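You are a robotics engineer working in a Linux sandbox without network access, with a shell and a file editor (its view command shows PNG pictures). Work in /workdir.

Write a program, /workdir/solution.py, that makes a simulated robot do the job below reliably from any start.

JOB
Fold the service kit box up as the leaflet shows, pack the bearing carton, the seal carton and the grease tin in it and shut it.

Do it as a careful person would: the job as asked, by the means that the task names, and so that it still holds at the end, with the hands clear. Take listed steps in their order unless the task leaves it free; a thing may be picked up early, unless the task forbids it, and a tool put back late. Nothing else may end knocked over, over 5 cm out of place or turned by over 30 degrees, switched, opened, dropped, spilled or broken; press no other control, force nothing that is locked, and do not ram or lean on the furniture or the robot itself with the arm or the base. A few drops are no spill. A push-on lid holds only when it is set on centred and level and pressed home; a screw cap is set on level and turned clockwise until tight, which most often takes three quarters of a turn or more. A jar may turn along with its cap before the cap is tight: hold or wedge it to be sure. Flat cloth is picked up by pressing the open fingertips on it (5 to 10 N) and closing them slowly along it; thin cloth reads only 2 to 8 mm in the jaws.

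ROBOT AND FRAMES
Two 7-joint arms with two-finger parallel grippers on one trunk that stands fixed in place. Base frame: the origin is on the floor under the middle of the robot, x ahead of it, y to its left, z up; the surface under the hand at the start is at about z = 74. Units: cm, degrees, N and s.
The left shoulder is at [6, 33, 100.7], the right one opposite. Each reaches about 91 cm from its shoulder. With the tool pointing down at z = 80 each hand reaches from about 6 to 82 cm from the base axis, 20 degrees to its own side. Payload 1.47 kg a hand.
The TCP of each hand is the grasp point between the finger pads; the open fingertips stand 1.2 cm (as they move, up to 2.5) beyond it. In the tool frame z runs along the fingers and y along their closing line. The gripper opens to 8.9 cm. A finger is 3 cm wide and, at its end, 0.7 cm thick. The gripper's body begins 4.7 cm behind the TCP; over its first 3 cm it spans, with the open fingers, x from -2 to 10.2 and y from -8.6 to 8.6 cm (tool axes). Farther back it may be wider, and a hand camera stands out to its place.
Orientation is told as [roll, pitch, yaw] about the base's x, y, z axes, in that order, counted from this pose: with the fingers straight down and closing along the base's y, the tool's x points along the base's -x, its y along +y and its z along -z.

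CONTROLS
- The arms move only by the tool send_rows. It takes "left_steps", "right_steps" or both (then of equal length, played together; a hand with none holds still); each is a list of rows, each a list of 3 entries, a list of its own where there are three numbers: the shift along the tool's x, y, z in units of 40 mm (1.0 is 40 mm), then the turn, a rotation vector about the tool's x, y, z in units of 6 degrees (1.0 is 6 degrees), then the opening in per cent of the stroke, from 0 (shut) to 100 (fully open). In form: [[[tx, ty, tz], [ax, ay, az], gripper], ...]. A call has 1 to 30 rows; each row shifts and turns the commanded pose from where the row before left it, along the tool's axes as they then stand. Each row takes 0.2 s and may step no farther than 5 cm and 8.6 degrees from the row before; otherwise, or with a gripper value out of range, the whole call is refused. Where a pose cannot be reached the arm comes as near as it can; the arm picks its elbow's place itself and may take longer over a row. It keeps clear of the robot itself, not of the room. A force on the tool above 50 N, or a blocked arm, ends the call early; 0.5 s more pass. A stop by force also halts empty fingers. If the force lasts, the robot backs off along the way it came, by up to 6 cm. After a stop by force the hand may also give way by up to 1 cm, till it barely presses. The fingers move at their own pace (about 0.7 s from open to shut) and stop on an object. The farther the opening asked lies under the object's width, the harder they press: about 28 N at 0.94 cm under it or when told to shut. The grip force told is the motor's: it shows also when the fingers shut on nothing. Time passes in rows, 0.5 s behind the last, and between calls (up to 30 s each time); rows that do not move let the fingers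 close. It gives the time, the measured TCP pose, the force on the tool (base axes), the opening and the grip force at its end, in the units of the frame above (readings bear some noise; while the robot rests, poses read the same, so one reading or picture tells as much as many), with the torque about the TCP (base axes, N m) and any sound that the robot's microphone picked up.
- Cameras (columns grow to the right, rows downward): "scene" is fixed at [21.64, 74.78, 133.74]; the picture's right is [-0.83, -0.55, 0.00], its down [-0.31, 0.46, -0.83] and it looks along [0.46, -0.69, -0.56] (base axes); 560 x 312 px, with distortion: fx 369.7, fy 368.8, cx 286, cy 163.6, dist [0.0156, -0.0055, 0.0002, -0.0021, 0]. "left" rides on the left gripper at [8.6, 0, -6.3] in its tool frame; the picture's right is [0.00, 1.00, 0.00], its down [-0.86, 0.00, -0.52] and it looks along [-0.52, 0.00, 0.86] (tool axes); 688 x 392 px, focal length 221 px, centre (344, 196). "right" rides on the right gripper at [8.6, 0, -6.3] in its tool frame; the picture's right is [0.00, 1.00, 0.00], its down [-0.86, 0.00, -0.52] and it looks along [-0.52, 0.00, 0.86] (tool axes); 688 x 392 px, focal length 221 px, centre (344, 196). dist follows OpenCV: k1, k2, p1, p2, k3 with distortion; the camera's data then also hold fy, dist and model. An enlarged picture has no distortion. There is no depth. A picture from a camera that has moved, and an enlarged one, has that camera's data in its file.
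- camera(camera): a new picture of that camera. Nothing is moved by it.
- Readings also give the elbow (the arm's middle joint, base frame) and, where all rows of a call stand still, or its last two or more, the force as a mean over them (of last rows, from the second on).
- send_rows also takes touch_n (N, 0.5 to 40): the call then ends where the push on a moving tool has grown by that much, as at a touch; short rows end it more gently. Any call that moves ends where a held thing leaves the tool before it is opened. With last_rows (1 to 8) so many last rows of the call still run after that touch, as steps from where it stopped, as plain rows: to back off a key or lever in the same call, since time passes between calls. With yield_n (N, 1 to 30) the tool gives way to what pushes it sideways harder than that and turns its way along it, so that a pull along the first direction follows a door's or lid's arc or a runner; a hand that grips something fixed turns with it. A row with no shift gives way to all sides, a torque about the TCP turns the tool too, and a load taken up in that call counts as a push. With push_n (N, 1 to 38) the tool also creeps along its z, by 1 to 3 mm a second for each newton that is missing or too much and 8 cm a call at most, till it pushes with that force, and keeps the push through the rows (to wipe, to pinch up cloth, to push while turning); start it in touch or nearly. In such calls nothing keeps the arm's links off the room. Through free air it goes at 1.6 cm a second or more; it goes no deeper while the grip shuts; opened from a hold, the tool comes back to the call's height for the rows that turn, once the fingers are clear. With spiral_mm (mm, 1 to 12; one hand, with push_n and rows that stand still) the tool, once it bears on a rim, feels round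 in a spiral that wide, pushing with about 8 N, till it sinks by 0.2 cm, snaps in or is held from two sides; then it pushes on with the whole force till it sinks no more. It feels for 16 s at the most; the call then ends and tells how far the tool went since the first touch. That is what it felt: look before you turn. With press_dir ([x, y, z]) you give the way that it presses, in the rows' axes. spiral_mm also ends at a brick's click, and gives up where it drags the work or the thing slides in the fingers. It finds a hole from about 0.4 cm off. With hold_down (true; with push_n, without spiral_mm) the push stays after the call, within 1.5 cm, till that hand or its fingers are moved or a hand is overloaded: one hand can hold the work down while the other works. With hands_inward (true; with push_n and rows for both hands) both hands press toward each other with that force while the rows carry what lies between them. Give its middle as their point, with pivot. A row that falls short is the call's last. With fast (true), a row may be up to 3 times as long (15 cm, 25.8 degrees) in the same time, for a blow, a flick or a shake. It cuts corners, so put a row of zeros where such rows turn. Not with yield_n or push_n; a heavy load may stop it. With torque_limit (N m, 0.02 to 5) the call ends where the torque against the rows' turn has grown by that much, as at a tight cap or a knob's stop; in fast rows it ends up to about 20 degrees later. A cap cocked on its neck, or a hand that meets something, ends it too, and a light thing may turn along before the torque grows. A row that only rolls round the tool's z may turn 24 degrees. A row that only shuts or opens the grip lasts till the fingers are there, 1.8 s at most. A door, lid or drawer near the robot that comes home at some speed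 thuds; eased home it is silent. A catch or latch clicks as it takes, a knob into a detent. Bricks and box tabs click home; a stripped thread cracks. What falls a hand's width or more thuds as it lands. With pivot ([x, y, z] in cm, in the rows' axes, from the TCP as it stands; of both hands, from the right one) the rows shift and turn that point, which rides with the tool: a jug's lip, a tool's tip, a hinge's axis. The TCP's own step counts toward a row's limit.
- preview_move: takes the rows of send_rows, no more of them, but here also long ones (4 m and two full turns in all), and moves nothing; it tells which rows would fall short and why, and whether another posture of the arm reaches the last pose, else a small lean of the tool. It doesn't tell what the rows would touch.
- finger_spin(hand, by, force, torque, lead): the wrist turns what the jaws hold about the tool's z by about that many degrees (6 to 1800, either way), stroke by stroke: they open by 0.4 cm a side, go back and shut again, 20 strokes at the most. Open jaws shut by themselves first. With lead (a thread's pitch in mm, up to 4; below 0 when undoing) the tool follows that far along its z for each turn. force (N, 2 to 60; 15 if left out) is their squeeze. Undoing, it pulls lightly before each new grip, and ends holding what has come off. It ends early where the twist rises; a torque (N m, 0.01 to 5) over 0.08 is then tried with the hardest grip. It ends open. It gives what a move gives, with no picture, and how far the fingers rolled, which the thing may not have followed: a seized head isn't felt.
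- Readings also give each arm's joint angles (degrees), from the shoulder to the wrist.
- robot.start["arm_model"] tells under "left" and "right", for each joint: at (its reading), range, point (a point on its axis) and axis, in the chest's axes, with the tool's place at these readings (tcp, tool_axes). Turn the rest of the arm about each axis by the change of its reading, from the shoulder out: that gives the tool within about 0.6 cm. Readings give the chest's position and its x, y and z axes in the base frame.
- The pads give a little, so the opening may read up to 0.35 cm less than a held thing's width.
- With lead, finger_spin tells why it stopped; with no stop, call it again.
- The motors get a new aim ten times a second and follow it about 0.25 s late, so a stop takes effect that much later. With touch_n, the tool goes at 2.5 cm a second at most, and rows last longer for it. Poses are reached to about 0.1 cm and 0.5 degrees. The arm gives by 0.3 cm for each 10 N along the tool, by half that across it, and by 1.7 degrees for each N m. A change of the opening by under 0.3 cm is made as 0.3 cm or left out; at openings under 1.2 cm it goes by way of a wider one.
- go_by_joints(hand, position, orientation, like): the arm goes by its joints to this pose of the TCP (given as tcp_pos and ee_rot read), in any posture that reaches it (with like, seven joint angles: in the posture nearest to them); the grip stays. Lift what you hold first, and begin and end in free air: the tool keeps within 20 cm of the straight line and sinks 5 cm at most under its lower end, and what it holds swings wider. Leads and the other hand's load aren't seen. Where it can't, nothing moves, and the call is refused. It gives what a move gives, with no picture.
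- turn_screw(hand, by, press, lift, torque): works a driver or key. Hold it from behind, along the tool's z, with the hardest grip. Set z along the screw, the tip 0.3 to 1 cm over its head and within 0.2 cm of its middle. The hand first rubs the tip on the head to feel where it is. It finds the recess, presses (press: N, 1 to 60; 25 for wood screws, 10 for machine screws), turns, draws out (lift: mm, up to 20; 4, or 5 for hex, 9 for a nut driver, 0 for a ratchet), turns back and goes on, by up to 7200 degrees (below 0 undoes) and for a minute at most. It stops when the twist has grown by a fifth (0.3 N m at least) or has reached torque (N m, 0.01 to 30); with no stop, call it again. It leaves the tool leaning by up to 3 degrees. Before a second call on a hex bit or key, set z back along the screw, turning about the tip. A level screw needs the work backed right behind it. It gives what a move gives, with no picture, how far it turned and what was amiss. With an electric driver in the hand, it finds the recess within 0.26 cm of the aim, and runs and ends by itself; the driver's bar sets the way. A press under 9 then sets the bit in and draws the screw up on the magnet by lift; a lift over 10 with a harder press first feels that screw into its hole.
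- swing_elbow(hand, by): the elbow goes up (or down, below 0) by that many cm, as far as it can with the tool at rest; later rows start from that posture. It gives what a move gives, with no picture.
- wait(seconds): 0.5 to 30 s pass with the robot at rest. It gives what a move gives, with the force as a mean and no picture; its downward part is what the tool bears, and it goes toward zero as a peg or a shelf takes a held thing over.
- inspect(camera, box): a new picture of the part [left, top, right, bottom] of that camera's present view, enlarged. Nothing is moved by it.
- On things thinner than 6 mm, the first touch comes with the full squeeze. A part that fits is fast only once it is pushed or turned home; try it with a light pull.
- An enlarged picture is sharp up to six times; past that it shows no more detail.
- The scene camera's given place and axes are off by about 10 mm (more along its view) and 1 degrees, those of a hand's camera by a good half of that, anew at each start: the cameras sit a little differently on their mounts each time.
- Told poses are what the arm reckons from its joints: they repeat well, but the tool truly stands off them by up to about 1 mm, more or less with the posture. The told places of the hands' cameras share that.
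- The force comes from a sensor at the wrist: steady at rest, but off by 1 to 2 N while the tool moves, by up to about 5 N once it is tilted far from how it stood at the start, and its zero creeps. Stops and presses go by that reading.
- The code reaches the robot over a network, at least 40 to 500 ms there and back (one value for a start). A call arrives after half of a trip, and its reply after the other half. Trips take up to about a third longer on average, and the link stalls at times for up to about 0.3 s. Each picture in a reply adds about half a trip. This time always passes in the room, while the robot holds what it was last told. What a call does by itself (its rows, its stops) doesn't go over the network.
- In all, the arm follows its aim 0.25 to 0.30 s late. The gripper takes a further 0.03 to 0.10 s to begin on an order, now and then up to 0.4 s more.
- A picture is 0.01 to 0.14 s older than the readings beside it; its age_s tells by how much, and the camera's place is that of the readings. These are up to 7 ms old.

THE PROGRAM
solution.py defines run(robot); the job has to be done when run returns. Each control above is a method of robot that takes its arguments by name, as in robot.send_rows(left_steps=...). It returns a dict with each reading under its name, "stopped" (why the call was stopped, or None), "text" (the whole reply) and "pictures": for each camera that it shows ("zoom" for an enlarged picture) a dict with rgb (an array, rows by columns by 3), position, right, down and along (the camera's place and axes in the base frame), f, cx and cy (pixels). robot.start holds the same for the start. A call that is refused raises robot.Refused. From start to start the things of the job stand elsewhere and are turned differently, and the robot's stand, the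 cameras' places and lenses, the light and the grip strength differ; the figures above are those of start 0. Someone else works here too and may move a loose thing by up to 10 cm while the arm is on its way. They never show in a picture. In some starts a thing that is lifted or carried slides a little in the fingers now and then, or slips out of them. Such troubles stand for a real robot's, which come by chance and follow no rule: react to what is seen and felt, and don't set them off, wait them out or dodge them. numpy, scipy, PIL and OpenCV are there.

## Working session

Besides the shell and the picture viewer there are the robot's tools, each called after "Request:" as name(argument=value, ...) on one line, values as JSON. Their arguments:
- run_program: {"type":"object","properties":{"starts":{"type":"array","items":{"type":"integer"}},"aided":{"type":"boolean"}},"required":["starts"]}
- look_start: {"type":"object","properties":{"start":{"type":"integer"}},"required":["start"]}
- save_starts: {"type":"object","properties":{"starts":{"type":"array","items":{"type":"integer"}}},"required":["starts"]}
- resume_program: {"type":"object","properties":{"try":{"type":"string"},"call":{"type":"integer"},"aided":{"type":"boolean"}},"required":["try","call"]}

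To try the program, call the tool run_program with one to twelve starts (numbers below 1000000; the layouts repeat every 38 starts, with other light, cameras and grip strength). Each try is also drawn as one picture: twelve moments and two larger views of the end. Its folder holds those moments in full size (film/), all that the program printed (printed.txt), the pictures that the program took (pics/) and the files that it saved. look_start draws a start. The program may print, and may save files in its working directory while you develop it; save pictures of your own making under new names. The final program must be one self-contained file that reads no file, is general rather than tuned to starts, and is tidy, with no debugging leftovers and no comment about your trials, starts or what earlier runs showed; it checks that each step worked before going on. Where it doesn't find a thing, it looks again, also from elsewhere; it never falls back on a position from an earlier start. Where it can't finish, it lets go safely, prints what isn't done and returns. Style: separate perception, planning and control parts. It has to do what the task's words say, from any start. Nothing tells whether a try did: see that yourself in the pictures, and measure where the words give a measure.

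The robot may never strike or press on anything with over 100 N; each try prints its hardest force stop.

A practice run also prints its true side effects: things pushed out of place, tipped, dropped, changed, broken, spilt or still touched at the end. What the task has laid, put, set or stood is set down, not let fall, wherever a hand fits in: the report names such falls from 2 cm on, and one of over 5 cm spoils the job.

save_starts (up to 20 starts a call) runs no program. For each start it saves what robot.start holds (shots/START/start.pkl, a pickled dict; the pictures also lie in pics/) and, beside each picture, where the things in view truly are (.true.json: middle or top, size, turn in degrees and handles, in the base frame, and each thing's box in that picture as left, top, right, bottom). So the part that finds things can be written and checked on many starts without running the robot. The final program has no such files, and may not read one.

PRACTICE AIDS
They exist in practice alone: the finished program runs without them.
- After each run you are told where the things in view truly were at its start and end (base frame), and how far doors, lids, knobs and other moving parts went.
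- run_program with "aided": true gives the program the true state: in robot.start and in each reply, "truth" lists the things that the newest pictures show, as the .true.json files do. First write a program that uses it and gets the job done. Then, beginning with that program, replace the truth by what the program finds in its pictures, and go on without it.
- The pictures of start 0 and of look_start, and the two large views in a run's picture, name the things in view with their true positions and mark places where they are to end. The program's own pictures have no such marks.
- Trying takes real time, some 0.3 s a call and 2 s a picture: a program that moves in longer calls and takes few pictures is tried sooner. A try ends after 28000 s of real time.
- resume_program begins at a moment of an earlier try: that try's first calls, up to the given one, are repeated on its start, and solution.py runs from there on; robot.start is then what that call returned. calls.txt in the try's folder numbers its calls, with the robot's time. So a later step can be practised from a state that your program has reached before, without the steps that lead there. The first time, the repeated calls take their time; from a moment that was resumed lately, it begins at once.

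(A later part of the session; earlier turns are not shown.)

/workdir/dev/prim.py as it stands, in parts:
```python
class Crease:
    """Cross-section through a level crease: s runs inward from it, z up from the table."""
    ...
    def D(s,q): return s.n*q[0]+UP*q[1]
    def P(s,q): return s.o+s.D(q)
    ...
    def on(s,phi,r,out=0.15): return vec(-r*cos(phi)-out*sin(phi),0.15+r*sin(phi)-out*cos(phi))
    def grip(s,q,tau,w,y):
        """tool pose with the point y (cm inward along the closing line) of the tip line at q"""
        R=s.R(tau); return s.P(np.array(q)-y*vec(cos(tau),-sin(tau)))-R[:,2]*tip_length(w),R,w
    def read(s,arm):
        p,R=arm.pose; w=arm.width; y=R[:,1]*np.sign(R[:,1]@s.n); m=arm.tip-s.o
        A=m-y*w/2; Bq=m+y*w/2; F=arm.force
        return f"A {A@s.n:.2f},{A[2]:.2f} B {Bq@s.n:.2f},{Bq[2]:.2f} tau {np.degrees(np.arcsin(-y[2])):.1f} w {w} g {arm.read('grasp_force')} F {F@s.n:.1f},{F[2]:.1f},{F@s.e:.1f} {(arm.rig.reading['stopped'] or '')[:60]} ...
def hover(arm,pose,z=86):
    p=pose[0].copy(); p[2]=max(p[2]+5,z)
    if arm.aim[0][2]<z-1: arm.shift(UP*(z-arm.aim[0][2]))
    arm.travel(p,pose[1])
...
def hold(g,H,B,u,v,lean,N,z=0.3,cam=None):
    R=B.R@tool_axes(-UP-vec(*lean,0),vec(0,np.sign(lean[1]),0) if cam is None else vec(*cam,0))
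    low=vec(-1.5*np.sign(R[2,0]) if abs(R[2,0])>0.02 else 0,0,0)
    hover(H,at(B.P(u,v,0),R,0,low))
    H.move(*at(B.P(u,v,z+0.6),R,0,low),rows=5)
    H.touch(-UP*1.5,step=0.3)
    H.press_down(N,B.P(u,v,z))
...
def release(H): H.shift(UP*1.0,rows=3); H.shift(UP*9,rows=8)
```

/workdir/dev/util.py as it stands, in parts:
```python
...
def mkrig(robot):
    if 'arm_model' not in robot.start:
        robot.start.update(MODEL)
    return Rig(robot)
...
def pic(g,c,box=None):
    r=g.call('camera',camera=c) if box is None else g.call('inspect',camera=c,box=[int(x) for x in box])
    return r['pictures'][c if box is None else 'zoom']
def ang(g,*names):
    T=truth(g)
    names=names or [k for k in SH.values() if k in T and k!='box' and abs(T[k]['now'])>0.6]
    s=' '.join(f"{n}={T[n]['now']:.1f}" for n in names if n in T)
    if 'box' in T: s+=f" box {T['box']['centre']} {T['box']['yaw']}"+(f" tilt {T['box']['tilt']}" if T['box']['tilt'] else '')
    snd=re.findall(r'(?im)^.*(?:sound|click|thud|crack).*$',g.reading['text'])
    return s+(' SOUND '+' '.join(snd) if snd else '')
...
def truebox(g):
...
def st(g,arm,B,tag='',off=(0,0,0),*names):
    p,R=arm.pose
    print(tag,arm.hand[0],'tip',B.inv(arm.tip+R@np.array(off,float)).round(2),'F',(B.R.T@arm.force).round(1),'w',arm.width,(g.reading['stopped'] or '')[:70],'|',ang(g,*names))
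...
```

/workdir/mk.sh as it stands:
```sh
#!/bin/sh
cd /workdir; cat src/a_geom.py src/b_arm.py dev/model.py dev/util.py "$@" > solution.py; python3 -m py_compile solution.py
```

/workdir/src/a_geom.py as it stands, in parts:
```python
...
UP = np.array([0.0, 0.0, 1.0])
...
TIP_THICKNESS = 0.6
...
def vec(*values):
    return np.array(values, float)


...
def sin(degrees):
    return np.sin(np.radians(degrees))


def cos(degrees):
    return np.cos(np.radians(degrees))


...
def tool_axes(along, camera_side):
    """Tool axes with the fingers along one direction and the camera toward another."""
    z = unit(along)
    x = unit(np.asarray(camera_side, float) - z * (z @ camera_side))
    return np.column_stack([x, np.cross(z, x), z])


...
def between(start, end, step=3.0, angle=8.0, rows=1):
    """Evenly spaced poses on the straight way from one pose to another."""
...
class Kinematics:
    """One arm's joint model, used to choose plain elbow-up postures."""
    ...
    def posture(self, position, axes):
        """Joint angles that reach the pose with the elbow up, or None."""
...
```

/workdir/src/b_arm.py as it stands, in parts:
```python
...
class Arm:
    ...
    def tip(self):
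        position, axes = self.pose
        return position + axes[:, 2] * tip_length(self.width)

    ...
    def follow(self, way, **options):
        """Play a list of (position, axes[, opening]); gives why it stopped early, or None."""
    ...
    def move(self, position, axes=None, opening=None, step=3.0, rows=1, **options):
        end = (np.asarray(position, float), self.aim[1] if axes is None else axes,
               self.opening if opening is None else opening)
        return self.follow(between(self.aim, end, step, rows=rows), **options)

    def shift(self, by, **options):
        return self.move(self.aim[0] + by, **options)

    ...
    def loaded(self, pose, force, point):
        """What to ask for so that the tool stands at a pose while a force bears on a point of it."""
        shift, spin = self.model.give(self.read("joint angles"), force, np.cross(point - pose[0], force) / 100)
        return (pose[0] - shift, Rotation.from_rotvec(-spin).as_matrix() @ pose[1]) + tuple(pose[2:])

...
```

```bash
cd /workdir && cat dev/util.py dev/prim.py dev/e9.py dev/e12.py; ls runs | tail -5
```

```text
# ---------------------------------------------------------------- dev only
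SH={'left side':'LS','right side':'RS','left front ear':'LFE','right front ear':'RFE','left back ear':'LBE','right back ear':'RBE','front wall':'FW','wall top':'WT','inner wall':'IW','back wall':'BW','lid':'LID','left lid wing':'LW','right lid wing':'RW','lid flap':'FL','':'box'}
import pickle,os
def mkrig(robot):
    if 'arm_model' not in robot.start:
        robot.start.update(MODEL)
    return Rig(robot)
def truth(g):
    out={}
    for t in g.reading.get('truth') or []:
        n=t['name'].replace('service kit box','').strip(); out[SH.get(n,n)]=t
    return out
def pic(g,c,box=None):
    r=g.call('camera',camera=c) if box is None else g.call('inspect',camera=c,box=[int(x) for x in box])
    return r['pictures'][c if box is None else 'zoom']
def ang(g,*names):
    T=truth(g)
    names=names or [k for k in SH.values() if k in T and k!='box' and abs(T[k]['now'])>0.6]
    s=' '.join(f"{n}={T[n]['now']:.1f}" for n in names if n in T)
    if 'box' in T: s+=f" box {T['box']['centre']} {T['box']['yaw']}"+(f" tilt {T['box']['tilt']}" if T['box']['tilt'] else '')
    snd=re.findall(r'(?im)^.*(?:sound|click|thud|crack).*$',g.reading['text'])
    return s+(' SOUND '+' '.join(snd) if snd else '')
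class TB:
    def __init__(s,x,y,yaw): s.o=vec(x,y,74.0); s.R=turn(UP,yaw); s.yaw=yaw
    def P(s,*p): return s.o+s.R@np.array(p if len(p)==3 else p[0],float)
    def D(s,*p): return s.R@np.array(p if len(p)==3 else p[0],float)
    def inv(s,p): return s.R.T@(np.array(p)-s.o)
def truebox(g):
    T=truth(g); c=np.array(T['box']['centre'][:2]); a=T['box']['yaw']
    ref={'BW':(0,8.15),'FW':(0,-8.15),'LS':(-9.15,0),'RS':(9.15,0)}
    A=[(0,0)];B=[c]
    for n,p in ref.items():
        if n in T: A.append(p);B.append(T[n]['pivot'][:2])
    if 'BW' in T and 'LID' in T:
        v=8.15+3.81*cos(T['BW']['now']); A.append((0,v));B.append(T['LID']['pivot'][:2])
        if 'FL' in T: A.append((0,v+15.3*cos(T['BW']['now']+T['LID']['now'])));B.append(T['FL']['pivot'][:2])
    A=np.array(A,float);B=np.array(B,float)
    if len(A)>2:
        A0=A-A.mean(0);B0=B-B.mean(0)
        a=np.degrees(np.arctan2((A0[:,0]*B0[:,1]-A0[:,1]*B0[:,0]).sum(),(A0*B0).sum()))
    c=B.mean(0)-turn(UP,a)[:2,:2]@A.mean(0)
    return TB(c[0],c[1],a)
def st(g,arm,B,tag='',off=(0,0,0),*names):
    p,R=arm.pose
    print(tag,arm.hand[0],'tip',B.inv(arm.tip+R@np.array(off,float)).round(2),'F',(B.R.T@arm.force).round(1),'w',arm.width,(g.reading['stopped'] or '')[:70],'|',ang(g,*names))
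def at(point,R,w=0,off=(0,0,0)):
    return point-R@(vec(0,0,tip_length(w))+off),R,w
class Crease:
    """Cross-section through a level crease: s runs inward from it, z up from the table."""
    def __init__(s,o,n,cam,L):
        s.o=np.array(o,float); s.n=unit(n); e=np.cross(UP,s.n); s.e=e if e@np.array(cam,float)>0 else -e; s.L=L
    def D(s,q): return s.n*q[0]+UP*q[1]
    def P(s,q): return s.o+s.D(q)
    def R(s,tau): return tool_axes(-s.n*sin(tau)-UP*cos(tau),s.e)
    def on(s,phi,r,out=0.15): return vec(-r*cos(phi)-out*sin(phi),0.15+r*sin(phi)-out*cos(phi))
    def grip(s,q,tau,w,y):
        """tool pose with the point y (cm inward along the closing line) of the tip line at q"""
        R=s.R(tau); return s.P(np.array(q)-y*vec(cos(tau),-sin(tau)))-R[:,2]*tip_length(w),R,w
    def read(s,arm):
        p,R=arm.pose; w=arm.width; y=R[:,1]*np.sign(R[:,1]@s.n); m=arm.tip-s.o
        A=m-y*w/2; Bq=m+y*w/2; F=arm.force
        return f"A {A@s.n:.2f},{A[2]:.2f} B {Bq@s.n:.2f},{Bq[2]:.2f} tau {np.degrees(np.arcsin(-y[2])):.1f} w {w} g {arm.read('grasp_force')} F {F@s.n:.1f},{F[2]:.1f},{F@s.e:.1f} {(arm.rig.reading['stopped'] or '')[:60]}"
def hover(arm,pose,z=86):
    p=pose[0].copy(); p[2]=max(p[2]+5,z)
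    if arm.aim[0][2]<z-1: arm.shift(UP*(z-arm.aim[0][2]))
    arm.travel(p,pose[1])
def heave(g,arm,getS,name,end,Fa,Fp,back,high=0.0,alpha=6,verbose=False):
    S=getS(); L=S.L; w=5
    hover(arm,S.grip((-L-0.6,0),-alpha,w,-w/2)); pic(g,arm.hand); S=getS()
    cz=TIP_THICKNESS*sin(alpha)
    corner=lambda:(arm.tip-S.o)@S.n-arm.width/2*cos(alpha)
    arm.move(*S.grip((-L-0.5,cz+1),-alpha,w,-w/2),rows=4); F0=arm.force; arm.move(*S.grip((-L-0.5,cz-0.1),-alpha,w,-w/2),rows=3)
    z=arm.tip[2]-arm.width/2*sin(alpha)-S.o[2]; print(' down',S.read(arm))
    S.o=S.o+UP*(z-cz)
    def pose(q,F): return arm.loaded(S.grip(q,-alpha,w,-w/2),-S.D(F),S.P(q))
    for _ in range(4):
        arm.follow(between(arm.aim,pose((-L,cz+0.04),(Fa,0)),rows=3)); print(' edge',S.read(arm))
        push=-(arm.force-F0)@S.n
        S.o=S.o+S.n*(Fa-push)*0.07
        if abs(Fa-push)<0.8: break
    def arc(phi):
        f=Fp*min(1,phi/10)
        q=S.on(phi,L,0.15-cz-0.04-high)-vec(0,high)
        return pose(q,Fa*vec(cos(phi),-sin(phi))+f*vec(sin(phi),cos(phi)))
    n=int(max(12,end*L/57/1.0))
    way=[arc(x) for x in end*np.linspace(0,1,n+1)[1:]**1.3]
    for i in range(0,n,5 if verbose else 30):
        arm.follow(way[i:i+(5 if verbose else 30)]); print(' heave',S.read(arm),ang(g,name))
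    way=[arc(x) for x in np.linspace(end,back,8)[1:]]
    arm.follow(way+between(way[-1],(way[-1][0]-S.n*2.5,way[-1][1]),rows=3)); print(' heaved',ang(g,name))
    if truth(g)[name]['now']<3: raise SystemExit
def hold(g,H,B,u,v,lean,N,z=0.3,cam=None):
    R=B.R@tool_axes(-UP-vec(*lean,0),vec(0,np.sign(lean[1]),0) if cam is None else vec(*cam,0))
    low=vec(-1.5*np.sign(R[2,0]) if abs(R[2,0])>0.02 else 0,0,0)
    hover(H,at(B.P(u,v,0),R,0,low))
    H.move(*at(B.P(u,v,z+0.6),R,0,low),rows=5)
    H.touch(-UP*1.5,step=0.3)
    H.press_down(N,B.P(u,v,z))
def lift(g,arm,getS,name,alpha=15,end=112,Fp=5.7):
    S=getS(); L=S.L; w=5
    hover(arm,S.grip((-L-0.6,0),-alpha,w,-w/2)); pic(g,arm.hand); S=getS(); rest=truth(g)[name]['now']
    cz=TIP_THICKNESS*sin(alpha)
    arm.move(*S.grip((-L-0.5,cz+1),-alpha,w,-w/2),rows=4); arm.move(*S.grip((-L-0.5,cz),-alpha,w,-w/2),rows=3)
    face=vec(-sin(alpha),cos(alpha)); m=(S.on(rest,L)[1]-cz-0.05)/cos(alpha)
    way=[]; r=L-0.8
    for phi in np.r_[rest,rest,np.arange(rest+3,end,4),end]:
        f=Fp*min(1,(phi-rest+1)/12); k=np.clip((phi-45)/(45-alpha),0,1)
        gam=(alpha+14)*(1-k)+k*(90-phi)
        q=S.on(phi,L)-face*(m*(1-k)+0.8*k) if phi<90-alpha else S.on(phi,r)
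        F=f/sin(gam+phi)*(1+k*0.15)
        way.append(arm.loaded(S.grip(q,-alpha,w,-w/2),-S.D((F*cos(gam),F*sin(gam))),S.P(q)))
    for i in range(0,len(way),15):
        arm.follow(way[i:i+15]); print(' lift',S.read(arm),ang(g,name))
    arm.shift(-S.n*3+UP*1.5,rows=3); print(' lifted',ang(g,name))
def overbend(g,arm,getS,name,end,Fp=5.0):
    S=getS(); L=S.L; r=L-0.6; rest=truth(g)[name]['now']; t=TIP_THICKNESS
    first=S.on(rest,r)-vec(0.9,0)
    arm.shift(UP*3,opening=0,rows=4); arm.move(*S.grip(first+[0,3],0,0,t)); arm.move(*S.grip(first,0,0,t))
    way=[]
    for phi in np.r_[np.arange(rest,end,8),end]:
        F=Fp*(phi-rest)/(end-rest); q=S.on(phi,r)
        way.append(arm.loaded(S.grip(q,0,0,t),-S.D((F*sin(phi),F*cos(phi))),S.P(q)))
    arm.follow(way); print(' over',S.read(arm),ang(g,name))
    arm.follow(way[-2::-2]+[S.grip(first,0,0,t),S.grip(first+[0,3],0,0,t)]); print(' bent',ang(g,name))
def release(H): H.shift(UP*1.0,rows=3); H.shift(UP*9,rows=8)
def run(robot):
    g=mkrig(robot); W,H=g.arms['right'],g.arms['left']
    pic(g,'scene')
    def side(k,v=0,L=3.8,d=1):
        def f():
            B=truebox(g); return Crease(B.P(9.15*k,v,0),B.D(-k*d,0,0),B.D(0,-1,0),L)
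        return f
    hold(g,H,truebox(g),11.7,0.5,(0,0.35),25); st(g,H,truebox(g),'hold')
    heave(g,W,side(1,0,22.1,-1),'RS',38,6,1.2,15,verbose=True)
    W.shift(vec(0,-15,6)); release(H); print(ang(g))
    hold(g,H,truebox(g),-11.7,0.5,(0,0.35),25); st(g,H,truebox(g),'hold')
    heave(g,W,side(-1,0,22.0,-1),'LS',38,6,1.2,15,high=0.8,verbose=True)
    W.shift(vec(0,-15,6)); release(H); print(ang(g))
    hold(g,H,truebox(g),3,3.5,(0,0.4),30); st(g,H,truebox(g),'hold')
    lift(g,W,side(-1,-2),'LS')
    overbend(g,W,side(-1,-2),'LS',148)
    W.shift(vec(0,-15,6)); release(H)
    hold(g,H,truebox(g),-3,3.5,(0,0.4),30); st(g,H,truebox(g),'hold')
    lift(g,W,side(1,-2),'RS',alpha=8)
    overbend(g,W,side(1,-2),'RS',140)
    overbend(g,W,side(1,-2),'RS',152)
def run(robot):
    g=mkrig(robot); W,H=g.arms['right'],g.arms['left']
    pic(g,'scene')
    def wing(k,v=20,L=3.15,d=1):
        def f():
            B=truebox(g); return Crease(B.P(8.7*k,v,0),B.D(-k*d,0,0),B.D(0,1,0),L)
        return f
    H.shift(vec(5,25,0))
    hold(g,W,truebox(g),-10.8,19.5,(0,-0.35),30); st(g,W,truebox(g),'hold')
    heave(g,H,wing(-1,20,20.55,-1),'LW',45,9,2.5,15,verbose=True)
    H.shift(vec(0,15,6)); release(W); print(ang(g))
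    hold(g,W,truebox(g),3,16,(0,-0.4),30); st(g,W,truebox(g),'hold')
    lift(g,H,wing(-1,21),'LW',end=100,Fp=6.4)
    for a in (120,140,155,168): overbend(g,H,wing(-1,21),'LW',a)
027_start33
028_start33
029_start33
030_start33
031_start33
```

View /workdir/start0/pics/000_scene.png

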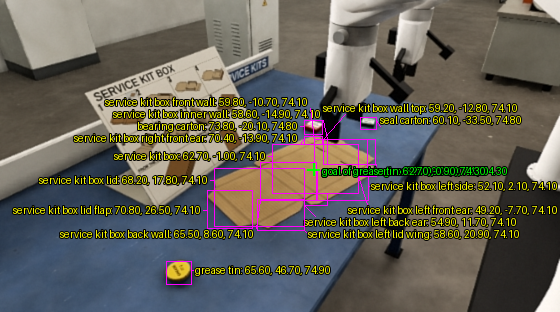

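```bash
cd /workdir && python3 -c "
import json
t=json.load(open('shots/33/pics/000_scene.true.json'))
for x in (t if isinstance(t,list) else t.get('things',t)): print(x)
" | cut -c1-420; ls v | head -50; ls runs/031_start33 runs/025_start33; cat runs/025_start33/calls.txt | tail -20
```

```text
{'name': 'service kit box', 'centre': [53.2, -4.5, 74.1], 'size': [18.3, 16.3, 0.3], 'yaw': -7.0, 'tilt': 0, 'foot_top_z': [74.0, 74.3], 'box': [247, 163, 309, 200]}
{'name': 'bearing carton', 'centre': [48.8, -34.0, 74.8], 'size': [5.0, 5.0, 1.7], 'yaw': 114.0, 'tilt': 0, 'foot_top_z': [74.0, 75.7], 'box': [276, 235, 301, 259]}
{'name': 'service kit box inside', 'top': [53.3, -4.3, 74.3], 'size': [15.6, 12.6], 'yaw': -7.0}
{'name': 'seal carton', 'centre': [58.8, -47.4, 74.8], 'size': [4.4, 4.4, 1.6], 'yaw': 176.0, 'tilt': 0, 'foot_top_z': [74.0, 75.6], 'box': [329, 266, 350, 287]}
{'name': 'grease tin', 'centre': [73.7, 26.6, 74.9], 'size': [4.5, 4.5, 1.7], 'yaw': 94.0, 'tilt': 0, 'foot_top_z': [74.0, 75.7], 'box': [302, 118, 313, 127]}
{'name': 'service kit box left back ear', 'centre': [43.5, 6.8, 74.1], 'handles': [[44.4, 8.2, 74.1]], 'moves': 'turns', 'axis': [0.99, -0.12, 0.0], 'pivot': [43.1, 4.6, 74.1], 'now': 0.0, 'shut_open': [90.0, 0.0], 'box': [237, 161, 247, 170]}
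{'name': 'service kit box left lid wing', 'centre': [45.5, 16.5, 74.1], 'handles': [[44.9, 17.4, 74.1]], 'moves': 'turns', 'axis': [0.12, 0.99, 0.0], 'pivot': [46.9, 16.1, 74.1], 'now': 0.0, 'shut_open': [90.0, 0.0], 'box': [239, 139, 247, 161]}
{'name': 'service kit box left side', 'centre': [42.3, -3.1, 74.1], 'moves': 'turns', 'axis': [0.12, 0.99, 0.0], 'pivot': [44.2, -3.4, 74.1], 'now': 0.0, 'shut_open': [90.0, 0.0], 'box': [237, 169, 252, 200]}
{'name': 'service kit box back wall', 'centre': [54.4, 5.6, 74.1], 'moves': 'turns', 'axis': [0.99, -0.12, 0.0], 'pivot': [54.2, 3.7, 74.1], 'now': -0.0, 'shut_open': [90.0, 0.0], 'box': [247, 156, 299, 169]}
{'name': 'service kit box lid', 'centre': [55.6, 15.0, 74.1], 'moves': 'turns', 'axis': [0.99, -0.12, 0.0], 'pivot': [54.7, 7.4, 74.1], 'now': 0.0, 'shut_open': [90.0, 0.0], 'box': [244, 134, 297, 162]}
{'name': 'service kit box left front ear', 'centre': [41.1, -13.2, 74.1], 'handles': [[41.7, -15.1, 74.1]], 'moves': 'turns', 'axis': [-0.99, 0.12, 0.0], 'pivot': [41.3, -10.9, 74.1], 'now': 0.0, 'shut_open': [90.0, 0.0], 'box': [240, 200, 252, 211]}
{'name': 'service kit box inner wall', 'centre': [51.5, -18.9, 74.1], 'handles': [[51.4, -19.9, 74.1]], 'moves': 'turns', 'axis': [-0.99, 0.12, 0.0], 'pivot': [51.8, -17.0, 74.1], 'now': 0.0, 'shut_open': [90.0, 0.0], 'box': [254, 203, 312, 218]}
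{'name': 'service kit box wall top', 'centre': [51.8, -16.7, 74.1], 'moves': 'turns', 'axis': [-0.99, 0.12, 0.0], 'pivot': [51.8, -16.3, 74.1], 'now': 0.0, 'shut_open': [90.0, 0.0], 'box': [253, 201, 311, 210]}
{'name': 'service kit box front wall', 'centre': [52.1, -14.5, 74.1], 'moves': 'turns', 'axis': [-0.99, 0.12, 0.0], 'pivot': [52.3, -12.6, 74.1], 'now': -0.0, 'shut_open': [90.0, 0.0], 'box': [252, 193, 312, 209]}
{'name': 'service kit box lid flap', 'centre': [56.6, 24.1, 74.1], 'handles': [[56.7, 24.8, 74.1]], 'moves': 'turns', 'axis': [0.99, -0.12, 0.0], 'pivot': [56.5, 22.6, 74.1], 'now': 0.0, 'shut_open': [90.0, 0.0], 'box': [246, 129, 289, 138]}
{'name': 'service kit box right lid wing', 'centre': [65.7, 14.1, 74.1], 'handles': [[66.5, 14.8, 74.1]], 'moves': 'turns', 'axis': [-0.12, -0.99, 0.0], 'pivot': [64.2, 14.0, 74.1], 'now': 0.0, 'shut_open': [90.0, 0.0], 'box': [290, 134, 303, 156]}
a.png
scenes0.png
scenes12.png
scenes24.png
scenes36.png
runs/025_start33:
calls.txt
film
film.png
pics
printed.txt
solution.py

runs/031_start33:
calls.txt
film
film.png
pics
printed.txt
solution.py
63 110.2 s go_by_joints
64 110.3 s camera
65 112.0 s send_rows
66 113.9 s send_rows
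67 116.0 s send_rows
68 118.0 s send_rows
69 120.2 s send_rows
70 122.2 s send_rows
71 123.3 s send_rows
72 124.5 s send_rows
73 125.9 s send_rows
74 127.3 s send_rows
75 128.1 s send_rows
76 132.7 s send_rows
77 136.4 s send_rows
78 138.6 s send_rows
79 139.6 s send_rows
80 140.4 s send_rows
81 145.1 s send_rows
82 148.9 s send_rows
```

```bash
cd /workdir && cat runs/025_start33/printed.txt | cut -c1-220; ls runs/003*/pics runs/004*/pics | head -30
```

```text
hold l tip [11.64 -0.92  0.81] F [ 0.4 -0.3 25. ] w 0.0  |  box [53.3, -4.5, 74.1] -7.0
 edge A -21.72,0.34 B -16.71,0.90 tau -6.4 w 5.04 g 1.8 F -2.4,4.2,0.2 
 heave A -21.32,4.07 B -16.36,4.65 tau -6.6 w 5.0 g 0.0 F 0.3,-0.2,-0.3  RS=-0.1 box [53.3, -4.5, 74.2] -7.0
 heave A -19.78,9.35 B -14.81,9.91 tau -6.5 w 5.0 g 0.0 F 0.3,0.1,-0.2  RS=-0.1 box [53.3, -4.5, 74.2] -7.0
 heave A -17.15,13.66 B -12.19,14.22 tau -6.5 w 5.0 g 0.1 F 0.1,-0.1,-0.5  RS=-0.1 box [53.3, -4.5, 74.2] -7.0
 heaved RS=-0.1 box [53.3, -4.5, 74.2] -7.0
 box [52.7, -4.1, 74.2] -7.0
hold l tip [-11.71  -0.84   0.77] F [ 0.5 -1.  24.5] w 0.0  |  box [52.7, -4.1, 74.2] -7.0
 edge A -22.04,0.10 B -16.99,0.62 tau -5.9 w 5.08 g 3.2 F -5.3,1.9,0.2 
 heave A -21.60,3.90 B -16.52,4.42 tau -5.8 w 5.11 g 3.8 F -8.1,0.1,-0.6  LS=9.4 box [52.6, -4.1, 75.7] -7.0 tilt 10
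 heave A -19.93,9.27 B -14.82,9.76 tau -5.5 w 5.14 g 5.1 F -9.2,2.2,-0.7  LS=23.1 box [51.9, -4.1, 77.9] -7.0 tilt 24
 heave A -17.26,13.68 B -12.07,14.15 tau -5.1 w 5.21 g 5.8 F -9.9,5.2,-0.1  LS=36.3 box [50.9, -4.0, 79.7] -7.0 tilt 37
 heaved LS=5.8 box [52.7, -4.1, 75.1] -7.0 tilt 6
LS=10.4 RS=1.3 LBE=0.8 FW=1.1 LW=1.5 box [52.5, -4.2, 74.2] -7.0
hold l tip [2.98 2.13 0.87] F [-0.2 -0.1 29.9] w 0.0  | LS=10.4 RS=1.3 LBE=0.8 FW=1.1 box [52.6, -4.2, 74.1] -7.0
 lift A -3.17,1.46 B 1.77,2.78 tau -15.0 w 5.11 g 2.7 F -6.0,-1.8,-0.5  LS=30.1 box [52.6, -4.2, 74.1] -7.0
 lift A -2.01,2.75 B 2.89,4.06 tau -15.0 w 5.08 g 2.4 F -5.0,-1.8,-0.1  LS=56.5 box [52.6, -4.2, 74.1] -7.0
 lift A -0.23,3.26 B 4.68,4.57 tau -15.0 w 5.08 g 2.4 F -4.8,0.9,0.0  LS=87.0 box [52.6, -4.2, 74.1] -7.0
 lift A 1.19,3.07 B 6.10,4.40 tau -15.2 w 5.08 g 2.3 F -4.2,2.9,-1.1  LS=112.7 box [52.6, -4.2, 74.1] -7.0
 lifted LS=55.8 box [52.6, -4.2, 74.1] -7.0
 over A 1.92,2.22 B 1.92,2.22 tau 0.0 w 0.0 g 19.7 F -7.3,8.9,0.6  LS=140.0 box [52.6, -4.2, 74.1] -7.0
 bent LS=64.0 box [52.6, -4.2, 74.1] -7.0
hold l tip [-3.08  2.16  0.84] F [ 0.1 -0.6 30.8] w 0.0  | LS=64.0 RS=1.3 LW=1.4 box [52.0, -3.9, 74.1] -7.0
 lift A -3.18,1.38 B 1.76,2.11 tau -8.4 w 5.0 g 0.1 F -0.2,-0.3,-0.3  RS=0.6 box [52.0, -3.9, 74.1] -7.0
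 lift A -2.34,2.90 B 2.61,3.63 tau -8.4 w 5.0 g 0.0 F -0.1,0.0,-0.0  RS=0.6 box [52.0, -3.9, 74.1] -7.0
 lift A -0.57,3.12 B 4.37,3.85 tau -8.4 w 5.0 g 0.0 F -0.2,0.0,0.2  RS=0.6 box [52.0, -3.9, 74.1] -7.0
 lift A 1.12,2.74 B 6.06,3.47 tau -8.4 w 5.0 g 0.1 F 0.1,0.1,0.0  RS=0.6 box [52.0, -3.9, 74.1] -7.0
 lift A 1.48,2.49 B 6.42,3.27 tau -8.9 w 5.0 g 0.0 F -0.1,0.1,-0.2  RS=0.6 box [52.0, -3.9, 74.1] -7.0
 lifted RS=0.6 box [52.0, -3.9, 74.1] -7.0
 over A 2.14,1.92 B 2.14,1.92 tau -0.5 w 0.0 g 20.9 F -0.3,0.0,-0.0  RS=0.1 box [52.0, -3.9, 74.1] -8.0
 bent RS=-0.0 box [52.0, -3.9, 74.1] -8.0
 over A 2.49,1.21 B 2.49,1.21 tau -0.2 w 0.0 g 20.9 F -0.1,-0.6,-0.1  RS=0.1 box [51.9, -4.0, 74.1] -8.0
 bent RS=-0.0 box [51.9, -4.0, 74.1] -8.0
runs/003_start0/pics:
000_left.json
000_left.png
000_right.json
000_right.png
000_scene.json
000_scene.png
003_right.json
003_right.png
004_zoom.json
004_zoom.png
005_zoom.json
005_zoom.png
006_zoom.json
006_zoom.png
007_zoom.json
007_zoom.png
008_zoom.json
008_zoom.png
009_zoom.json
009_zoom.png

runs/004_start0/pics:
000_left.json
000_left.png
000_right.json
000_right.png
000_scene.json
000_scene.png
003_right.json
```

View /workdir/runs/025_start33/film.png

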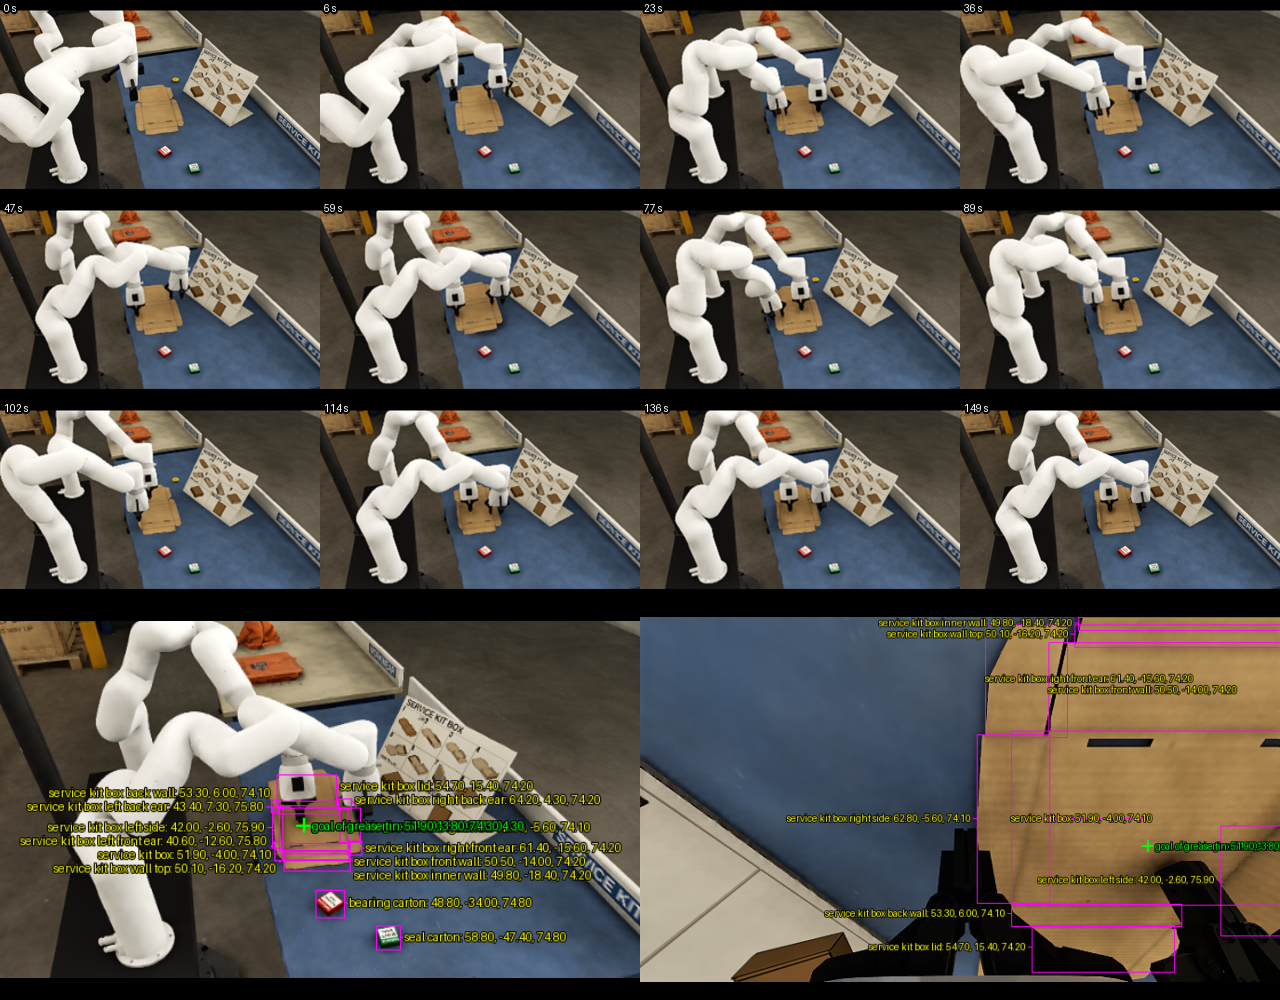

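```bash
cd /workdir && cat > dev/prim2.py <<'EOF'
def heave(g,arm,getS,name,end,Fa=9.0,Fp=1.2,high=0.0,alpha=4,verbose=False):
    S=getS(); L=S.L; w=5
    hover(arm,S.grip((-L-0.8,0),-alpha,w,-w/2)); pic(g,arm.hand); S=getS()
    cz=TIP_THICKNESS*sin(alpha)
    arm.move(*S.grip((-L-0.8,cz+1),-alpha,w,-w/2),rows=4); F0=arm.force; arm.move(*S.grip((-L-0.8,cz-0.1),-alpha,w,-w/2),rows=4)
    z=arm.tip[2]-arm.width/2*sin(alpha)-S.o[2]
    if verbose: print(' down',S.read(arm))
    S.o=S.o+UP*(z-cz)
    def arc(phi,give):
        f=Fp*min(1,phi/12); rad=vec(cos(phi),-sin(phi))
        q=S.on(phi,L,0.15-cz-0.01-high)-vec(0,high)+give*rad
        return arm.loaded(S.grip(q,-alpha,w,-w/2),-S.D(Fa*rad+f*vec(sin(phi),cos(phi))),S.P(q))
    def push(phi): return -(arm.force-F0)@S.D((cos(phi),-sin(phi)))
    give=-0.7
    for _ in range(9):
        arm.follow(between(arm.aim,arc(0,give),rows=3))
        if abs(Fa-push(0))<1: break
        give+=np.clip((Fa-push(0))*0.04,-0.3,0.3)
    print(' edge',round(give,2),S.read(arm))
    S.o=S.o+S.n*give; give=0
    phis=np.r_[0,1.5,4,7,10,13,16,20,np.arange(25,end,5),end]
    for a,b in zip(phis,phis[1:]):
        arm.follow([arc(x,give) for x in np.linspace(a,b,7)[1:]])
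        if verbose: print(' heave',round(give,2),S.read(arm),ang(g,name)[:10])
        if push(b)<0.3: print('LOST',b); raise SystemExit
        give+=np.clip((Fa-push(b))*0.03,-0.15,0.15)
    top=ang(g,name)[:10]
    way=[arc(x,give*x/end) for x in np.linspace(end,8,24)[1:]]
    arm.follow(way+between(way[-1],(way[-1][0]-S.n*2.5,way[-1][1]),rows=6)); print(' heaved',round(give,2),top,ang(g,name))
def side(g,k,v=0,L=3.8,d=1,cam=-1):
    def f():
        B=truebox(g); return Crease(B.P(9.15*k,v,0),B.D(-k*d,0,0),B.D(0,cam,0),L)
    return f
def wing(g,k,v=20,L=3.15,d=1,cam=1):
    def f():
        B=truebox(g); return Crease(B.P(8.7*k,v,0),B.D(-k*d,0,0),B.D(0,cam,0),L)
    return f
EOF
cat > dev/f1.py <<'EOF'
def run(robot):
    g=mkrig(robot); F,K=g.arms['right'],g.arms['left']
    pic(g,'scene')
    hold(g,K,truebox(g),11.0,1.5,(0,0.35),30); st(g,K,truebox(g),'hold')
    heave(g,F,side(g,1,0,22.1,-1),'RS',45,verbose=True)
    F.shift(vec(0,-15,6)); release(K); print(ang(g))
    hold(g,K,truebox(g),-11.0,1.5,(0,0.35),30); st(g,K,truebox(g),'hold')
    heave(g,F,side(g,-1,0,21.95,-1),'LS',45,high=0.8)
    F.shift(vec(0,-15,6)); release(K); print(ang(g))
    K.shift(vec(5,25,6))
    hold(g,F,truebox(g),10.4,18.5,(0,-0.35),30); st(g,F,truebox(g),'hold')
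    heave(g,K,wing(g,1,20,20.55,-1),'RW',45,verbose=True)
    K.shift(vec(0,15,6)); release(F); print(ang(g))
    hold(g,F,truebox(g),-10.4,18.5,(0,-0.35),30); st(g,F,truebox(g),'hold')
    heave(g,K,wing(g,-1,20,20.45,-1),'LW',45,high=0.7)
    K.shift(vec(0,15,6)); release(F); print(ang(g))
EOF
./mk.sh dev/prim.py dev/prim2.py dev/f1.py
```

```text
(no output)
```

Request:
run_program(starts=[33], aided=true)

```text
start 33: the program ran to its end; ended at 34 s after 20 calls; force stops 0; side effects: kit box right side is still touched; picture: runs/032_start33/film.png
truly, at the start (base frame, cm): service kit box middle [53.2, -4.5, 74.1], turned -7.0 degrees; bearing carton middle [48.8, -34.0, 74.8], turned 114.0 degrees; service kit box inside top [53.3, -4.3, 74.3], turned -7.0 degrees; seal carton middle [58.8, -47.4, 74.8], turned 176.0 degrees; grease tin middle [73.7, 26.6, 74.9], turned 94.0 degrees; service kit box left back ear middle [43.5, 6.8, 74.1], turned to 0.0 degrees (shut 90.0, open 0.0); service kit box left lid wing middle [45.5, 16.5, 74.1], turned to 0.0 degrees (shut 90.0, open 0.0); service kit box left side middle [42.3, -3.1, 74.1], turned to 0.0 degrees (shut 90.0, open 0.0); service kit box back wall middle [54.4, 5.6, 74.1], turned to -0.0 degrees (shut 90.0, open 0.0); service kit box lid middle [55.6, 15.0, 74.1], turned to 0.0 degrees (shut 90.0, open 0.0); service kit box left front ear middle [41.1, -13.2, 74.1], turned to 0.0 degrees (shut 90.0, open 0.0); service kit box inner wall middle [51.5, -18.9, 74.1], turned to 0.0 degrees (shut 90.0, open 0.0); service kit box wall top middle [51.8, -16.7, 74.1], turned to 0.0 degrees (shut 90.0, open 0.0); service kit box front wall middle [52.1, -14.5, 74.1], turned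 to -0.0 degrees (shut 90.0, open 0.0); service kit box lid flap middle [56.6, 24.1, 74.1], turned to 0.0 degrees (shut 90.0, open 0.0); service kit box right lid wing middle [65.7, 14.1, 74.1], turned to 0.0 degrees (shut 90.0, open 0.0)
truly, at the end (base frame, cm): service kit box middle [53.3, -4.5, 74.1], turned -7.0 degrees; bearing carton middle [48.8, -34.0, 74.8], turned 114.0 degrees; service kit box inside top [53.3, -4.3, 74.3], turned -7.0 degrees; seal carton middle [58.8, -47.4, 74.8], turned 176.0 degrees; grease tin middle [73.7, 26.6, 74.9], turned 94.0 degrees; service kit box right side middle [64.3, -5.8, 74.1], turned to -0.0 degrees (shut 90.0, open 0.0); service kit box left side middle [42.3, -3.2, 74.2], turned to -0.0 degrees (shut 90.0, open 0.0); service kit box right back ear middle [65.4, 4.2, 74.2], turned to 0.2 degrees (shut 90.0, open 0.0); service kit box left front ear middle [41.1, -13.3, 74.2], turned to 0.0 degrees (shut 90.0, open 0.0); service kit box left back ear middle [43.5, 6.8, 74.2], turned to 0.0 degrees (shut 90.0, open 0.0); service kit box right front ear middle [63.0, -15.9, 74.2], turned to 0.1 degrees (shut 90.0, open 0.0); service kit box front wall middle [52.1, -14.5, 74.2], turned to -0.0 degrees (shut 90.0, open 0.0); service kit box back wall middle [54.5, 5.5, 74.1], turned to 0.0 degrees (shut 90.0, open 0.0); service kit box wall top middle [51.8, -16.7, 74.2], turned to -0.0 degrees (shut 90.0, open 0.0); service kit box inner wall middle [51.6, -18.9, 74.2], turned to -0.0 degrees (shut 90.0, open 0.0); service kit box right lid wing middle [65.7, 14.1, 74.1], turned to 0.0 degrees (shut 90.0, open 0.0)
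truly, parts that move: service kit box left back ear turns from 90 (shut) to 0 (open) degrees: 0 at the start, 0 to 0 on the way, 0 at the end; service kit box left lid wing turns from 90 (shut) to 0 (open) degrees: 0 at the start, 0 to 0 on the way, 0 at the end; service kit box left side turns from 90 (shut) to 0 (open) degrees: 0 at the start, 0 to 0 on the way, -0 at the end; service kit box back wall turns from 90 (shut) to 0 (open) degrees: -0 at the start, -0 to -0 on the way, 0 at the end; service kit box lid turns from 90 (shut) to 0 (open) degrees: 0 at the start, 0 to 0 on the way, -0 at the end; service kit box left front ear turns from 90 (shut) to 0 (open) degrees: 0 at the start, 0 to 0 on the way, 0 at the end; service kit box inner wall turns from 90 (shut) to 0 (open) degrees: 0 at the start, 0 to 0 on the way, -0 at the end; service kit box wall top turns from 90 (shut) to 0 (open) degrees: 0 at the start, 0 to 0 on the way, -0 at the end
hold l tip [10.96  0.09  0.78] F [ 0.4  0.  29.8] w 0.0  |  box [53.3, -4.5, 74.1] -7.0
 down A -22.94,0.08 B -17.95,0.42 tau -3.9 w 5.0 g 0.2 F 0.1,2.2,-0.1 
 edge 1.96 A -19.92,0.33 B -14.90,0.74 tau -4.6 w 5.04 g 1.2 F -2.1,3.6,-0.6 
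 heave 0 A -21.46,0.81 B -16.48,1.22 tau -4.7 w 5.0 g 0.0 F 0.2,-0.1,-0.2  RS=-0.0 bo
LOST 1.5
```

```bash
cd /workdir && cat > /tmp/t.py <<'EOF'
exec(open('/workdir/src/a_geom.py').read()); exec(open('/workdir/dev/model.py').read())
import pickle
s=pickle.load(open('/workdir/shots/33/start.pkl','rb'))
K=Kinematics(s['arm_model']['right'],np.array(s['chest position']),s['chest axes'])
for x,n in ((42.5,1),(63.5,-1)):
    R=tool_axes(-UP+n*vec(sin(4),0,0),vec(0,-1,0)); p=vec(x,-3,76.2)
    q=K.posture(p,R); F=vec(-9*n,0,0); pt=vec(x-2.5*n,-3,74.1)
    sh,sp=K.give(q,F,np.cross(pt-p,F)/100)
    print(q.round(),sh.round(2),np.degrees(sp).round(2),(sh+np.cross(sp,pt-p)).round(2))
EOF
python3 /tmp/t.py
```

```text
[ 43.  20.  -3. 131.  -4.  26. 133.] [-0.58  0.05 -0.22] [-0.23  0.67  0.31] [-0.6   0.03 -0.19]
[ 26.  52.   1.  73.   1.  59. 116.] [ 0.55 -0.21  0.29] [ 0.07 -0.78 -0.24] [ 0.58 -0.21  0.33]
```

```bash
cd /workdir && python3 - <<'EOF'
s=open('dev/prim2.py').read()
old=s[s.index("    give=-0.7"):s.index("    phis=")]
new='''    for r in np.arange(-L-0.6,-L+1.0,0.2):
        arm.move(*S.grip((r,cz+0.01),-alpha,w,-w/2),rows=2)
        if push(0)>1.5: break
    S.o=S.o+S.n*((arm.tip-S.o)@S.n-arm.width/2*cos(alpha)+L); give=0
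    for _ in range(4):
        arm.follow(between(arm.aim,arc(0,give),rows=4))
        if abs(Fa-push(0))<1: break
        give+=np.clip((Fa-push(0))*0.05,-0.3,0.3)
    print(' edge',round(r+L,2),round(give,2),S.read(arm))
'''
s=s.replace(old,new).replace("give+=np.clip((Fa-push(b))*0.03,-0.15,0.15)","give+=np.clip((Fa-push(b))*0.04,-0.15,0.15)")
open('dev/prim2.py','w').write(s)
EOF
./mk.sh dev/prim.py dev/prim2.py dev/f1.py
```

```text
(no output)
```

Request:
run_program(starts=[33], aided=true)

```text
start 33: the program ran to its end; ended at 237 s after 131 calls; force stops 0; side effects: none; picture: runs/033_start33/film.png
truly, at the start (base frame, cm): service kit box middle [53.2, -4.5, 74.1], turned -7.0 degrees; bearing carton middle [48.8, -34.0, 74.8], turned 114.0 degrees; service kit box inside top [53.3, -4.3, 74.3], turned -7.0 degrees; seal carton middle [58.8, -47.4, 74.8], turned 176.0 degrees; grease tin middle [73.7, 26.6, 74.9], turned 94.0 degrees; service kit box left back ear middle [43.5, 6.8, 74.1], turned to 0.0 degrees (shut 90.0, open 0.0); service kit box left lid wing middle [45.5, 16.5, 74.1], turned to 0.0 degrees (shut 90.0, open 0.0); service kit box left side middle [42.3, -3.1, 74.1], turned to 0.0 degrees (shut 90.0, open 0.0); service kit box back wall middle [54.4, 5.6, 74.1], turned to -0.0 degrees (shut 90.0, open 0.0); service kit box lid middle [55.6, 15.0, 74.1], turned to 0.0 degrees (shut 90.0, open 0.0); service kit box left front ear middle [41.1, -13.2, 74.1], turned to 0.0 degrees (shut 90.0, open 0.0); service kit box inner wall middle [51.5, -18.9, 74.1], turned to 0.0 degrees (shut 90.0, open 0.0); service kit box wall top middle [51.8, -16.7, 74.1], turned to 0.0 degrees (shut 90.0, open 0.0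); service kit box front wall middle [52.1, -14.5, 74.1], turned to -0.0 degrees (shut 90.0, open 0.0); service kit box lid flap middle [56.6, 24.1, 74.1], turned to 0.0 degrees (shut 90.0, open 0.0); service kit box right lid wing middle [65.7, 14.1, 74.1], turned to 0.0 degrees (shut 90.0, open 0.0)
truly, at the end (base frame, cm): service kit box middle [51.0, -5.3, 74.2], turned -9.0 degrees; bearing carton middle [48.8, -34.0, 74.8], turned 114.0 degrees; service kit box inside top [51.0, -5.1, 74.3], turned -9.0 degrees; seal carton middle [58.8, -47.4, 74.8], turned 176.0 degrees; grease tin middle [73.7, 26.6, 74.9], turned 94.0 degrees; service kit box left lid wing middle [44.0, 15.9, 74.3], turned to 7.7 degrees (shut 90.0, open 0.0); service kit box left back ear middle [41.7, 6.2, 74.8], turned to 1.4 degrees (shut 90.0, open 0.0); service kit box lid middle [54.0, 14.1, 74.1], turned to 0.6 degrees (shut 90.0, open 0.0); service kit box lid flap middle [55.4, 23.1, 74.2], turned to 0.0 degrees (shut 90.0, open 0.0); service kit box back wall middle [52.5, 4.7, 74.2], turned to -0.8 degrees (shut 90.0, open 0.0); service kit box right lid wing middle [63.9, 12.9, 74.7], turned to 21.7 degrees (shut 90.0, open 0.0); service kit box left side middle [40.2, -3.6, 74.7], turned to 17.2 degrees (shut 90.0, open 0.0); service kit box right back ear middle [63.1, 3.0, 75.3], turned to 0.2 degrees (shut 90.0, open 0.0); service kit box right side middle [61.6, -6.9, 75.3], turned to 35.9 degrees (shut 90.0, open 0.0); service kit box left front ear middle [38.6, -13.7, 74.7], turned to 0.2 degrees (shut 90.0, open 0.0); service kit box front wall middle [49.5, -15.3, 74.2], turned to 1.0 degrees (shut 90.0, open 0.0)
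truly, parts that move: service kit box left back ear turns from 90 (shut) to 0 (open) degrees: 0 at the start, 0 to 1.6 on the way, 1.4 at the end; service kit box left lid wing turns from 90 (shut) to 0 (open) degrees: 0 at the start, -0.1 to 35.5 on the way, 7.7 at the end; service kit box left side turns from 90 (shut) to 0 (open) degrees: 0 at the start, 0 to 37.1 on the way, 17.2 at the end; service kit box back wall turns from 90 (shut) to 0 (open) degrees: -0 at the start, -2.6 to 12.7 on the way, -0.8 at the end; service kit box lid turns from 90 (shut) to 0 (open) degrees: 0 at the start, 0 to 4.9 on the way, 0.6 at the end; service kit box left front ear turns from 90 (shut) to 0 (open) degrees: 0 at the start, 0 to 0.2 on the way, 0.2 at the end; service kit box inner wall turns from 90 (shut) to 0 (open) degrees: 0 at the start, 0 to 0 on the way, -0 at the end; service kit box wall top turns from 90 (shut) to 0 (open) degrees: 0 at the start, 0 to 0 on the way, -0 at the end
33.3 bo
 heave 0.3 A -16.89,14.11 B -11.77,14.46 tau -3.9 w 5.14 g 4.8 F -8.7,4.6,0.6  RS=38.2 bo
 heave 0.27 A -15.66,15.47 B -10.53,15.81 tau -3.8 w 5.14 g 4.2 F -7.3,4.5,1.8  RS=42.5 bo
 heaved 0.29 RS=42.5 bo RS=8.0 box [53.4, -4.5, 75.4] -7.0 tilt 8
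LS=1.3 RS=14.3 RBE=1.4 FW=1.0 RW=1.4 box [53.2, -4.5, 74.2] -6.0
hold l tip [-10.95   0.06   0.78] F [-0.5 -0.3 29.3] w 0.0  | RS=14.3 RBE=1.4 FW=1.0 box [53.2, -4.5, 74.1] -6.0
 edge 0.2 0.12 A -21.89,0.17 B -16.77,0.53 tau -4.0 w 5.14 g 4.1 F -8.6,2.1,0.5 
 heaved 1.52 LS=36.7 bo LS=5.4 box [53.2, -4.5, 75.0] -6.0 tilt 5
LS=11.4 RS=35.9 RFE=0.7 LBE=1.4 FW=1.1 LW=1.4 box [53.1, -4.6, 74.2] -7.0
hold r tip [10.4  19.87  0.77] F [-0.4 -0.2 30.2] w 0.0  | LS=11.4 RS=35.9 RFE=0.7 LBE=1.4 LW=1.4 box [53.1, -4.5, 74.2] -7.0
 down A -21.33,0.09 B -16.30,0.42 tau -3.8 w 5.04 g 0.3 F -0.5,2.5,0.2 
 edge 0.4 0 A -20.53,0.05 B -15.41,0.41 tau -4.0 w 5.14 g 4.5 F -8.9,0.0,0.4 
 heave 0 A -20.51,0.58 B -15.38,0.94 tau -4.0 w 5.14 g 4.8 F -9.1,-0.2,0.5  RW=1.3 box
 heave -0.0 A -20.48,1.58 B -15.35,1.95 tau -4.1 w 5.14 g 4.1 F -8.5,0.0,0.2  RW=3.7 box
 heave 0.03 A -20.35,2.60 B -15.23,2.97 tau -4.1 w 5.14 g 4.1 F -8.1,0.4,0.2  RW=6.2 box
 heave 0.07 A -20.22,3.58 B -15.10,3.94 tau -4.0 w 5.14 g 4.6 F -9.1,0.7,0.3  RW=8.4 box
 heave 0.07 A -20.01,4.72 B -14.81,5.09 tau -4.0 w 5.21 g 5.0 F -9.7,1.1,-1.1  RW=11.1 bo
 heave 0.05 A -19.72,5.74 B -14.59,6.11 tau -4.1 w 5.14 g 4.4 F -8.5,1.0,0.2  RW=13.6 bo
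 heave 0.08 A -19.28,7.07 B -14.16,7.44 tau -4.1 w 5.14 g 3.9 F -8.5,1.6,-1.3  RW=16.9 bo
 heave 0.11 A -18.62,8.77 B -13.43,9.14 tau -4.1 w 5.21 g 4.8 F -9.2,2.8,-0.7  RW=21.4 bo
 heave 0.1 A -17.75,10.35 B -12.63,10.72 tau -4.2 w 5.14 g 3.9 F -8.0,3.0,-1.1  RW=25.8 bo
 heave 0.13 A -16.81,11.82 B -11.68,12.19 tau -4.2 w 5.14 g 4.7 F -8.5,4.2,-0.4  RW=30.2 bo
 heave 0.12 A -15.74,13.24 B -10.62,13.63 tau -4.3 w 5.14 g 4.6 F -7.9,4.5,-1.4  RW=34.7 bo
 heave 0.14 A -14.57,14.57 B -9.45,14.96 tau -4.3 w 5.14 g 5.0 F -8.1,5.8,-1.0  RW=39.3 bo
 heaved 0.11 RW=39.3 bo RW=0.1 box [53.1, -4.5, 74.2] -7.0
LS=11.4 RS=35.9 RFE=0.7 LBE=1.3 LW=1.3 RW=7.7 box [51.7, -4.6, 74.2] -9.0
hold r tip [-10.5   19.86   0.75] F [-0.4 -0.9 30.8] w 0.0  | LS=11.4 RS=35.9 LBE=1.3 FW=1.0 RW=7.7 box [51.8, -4.6, 74.2] -9.0
 edge 0.4 0.16 A -20.45,0.08 B -15.25,0.42 tau -3.8 w 5.21 g 4.9 F -9.2,2.0,-0.4 
 heaved 0.36 LW=35.5 bo LW=0.9 box [51.8, -4.5, 74.3] -8.0 tilt 1
LS=17.2 RS=35.9 LBE=1.4 FW=1.0 BW=-0.8 LW=7.7 RW=21.7 box [51.0, -5.3, 74.2] -9.0
```

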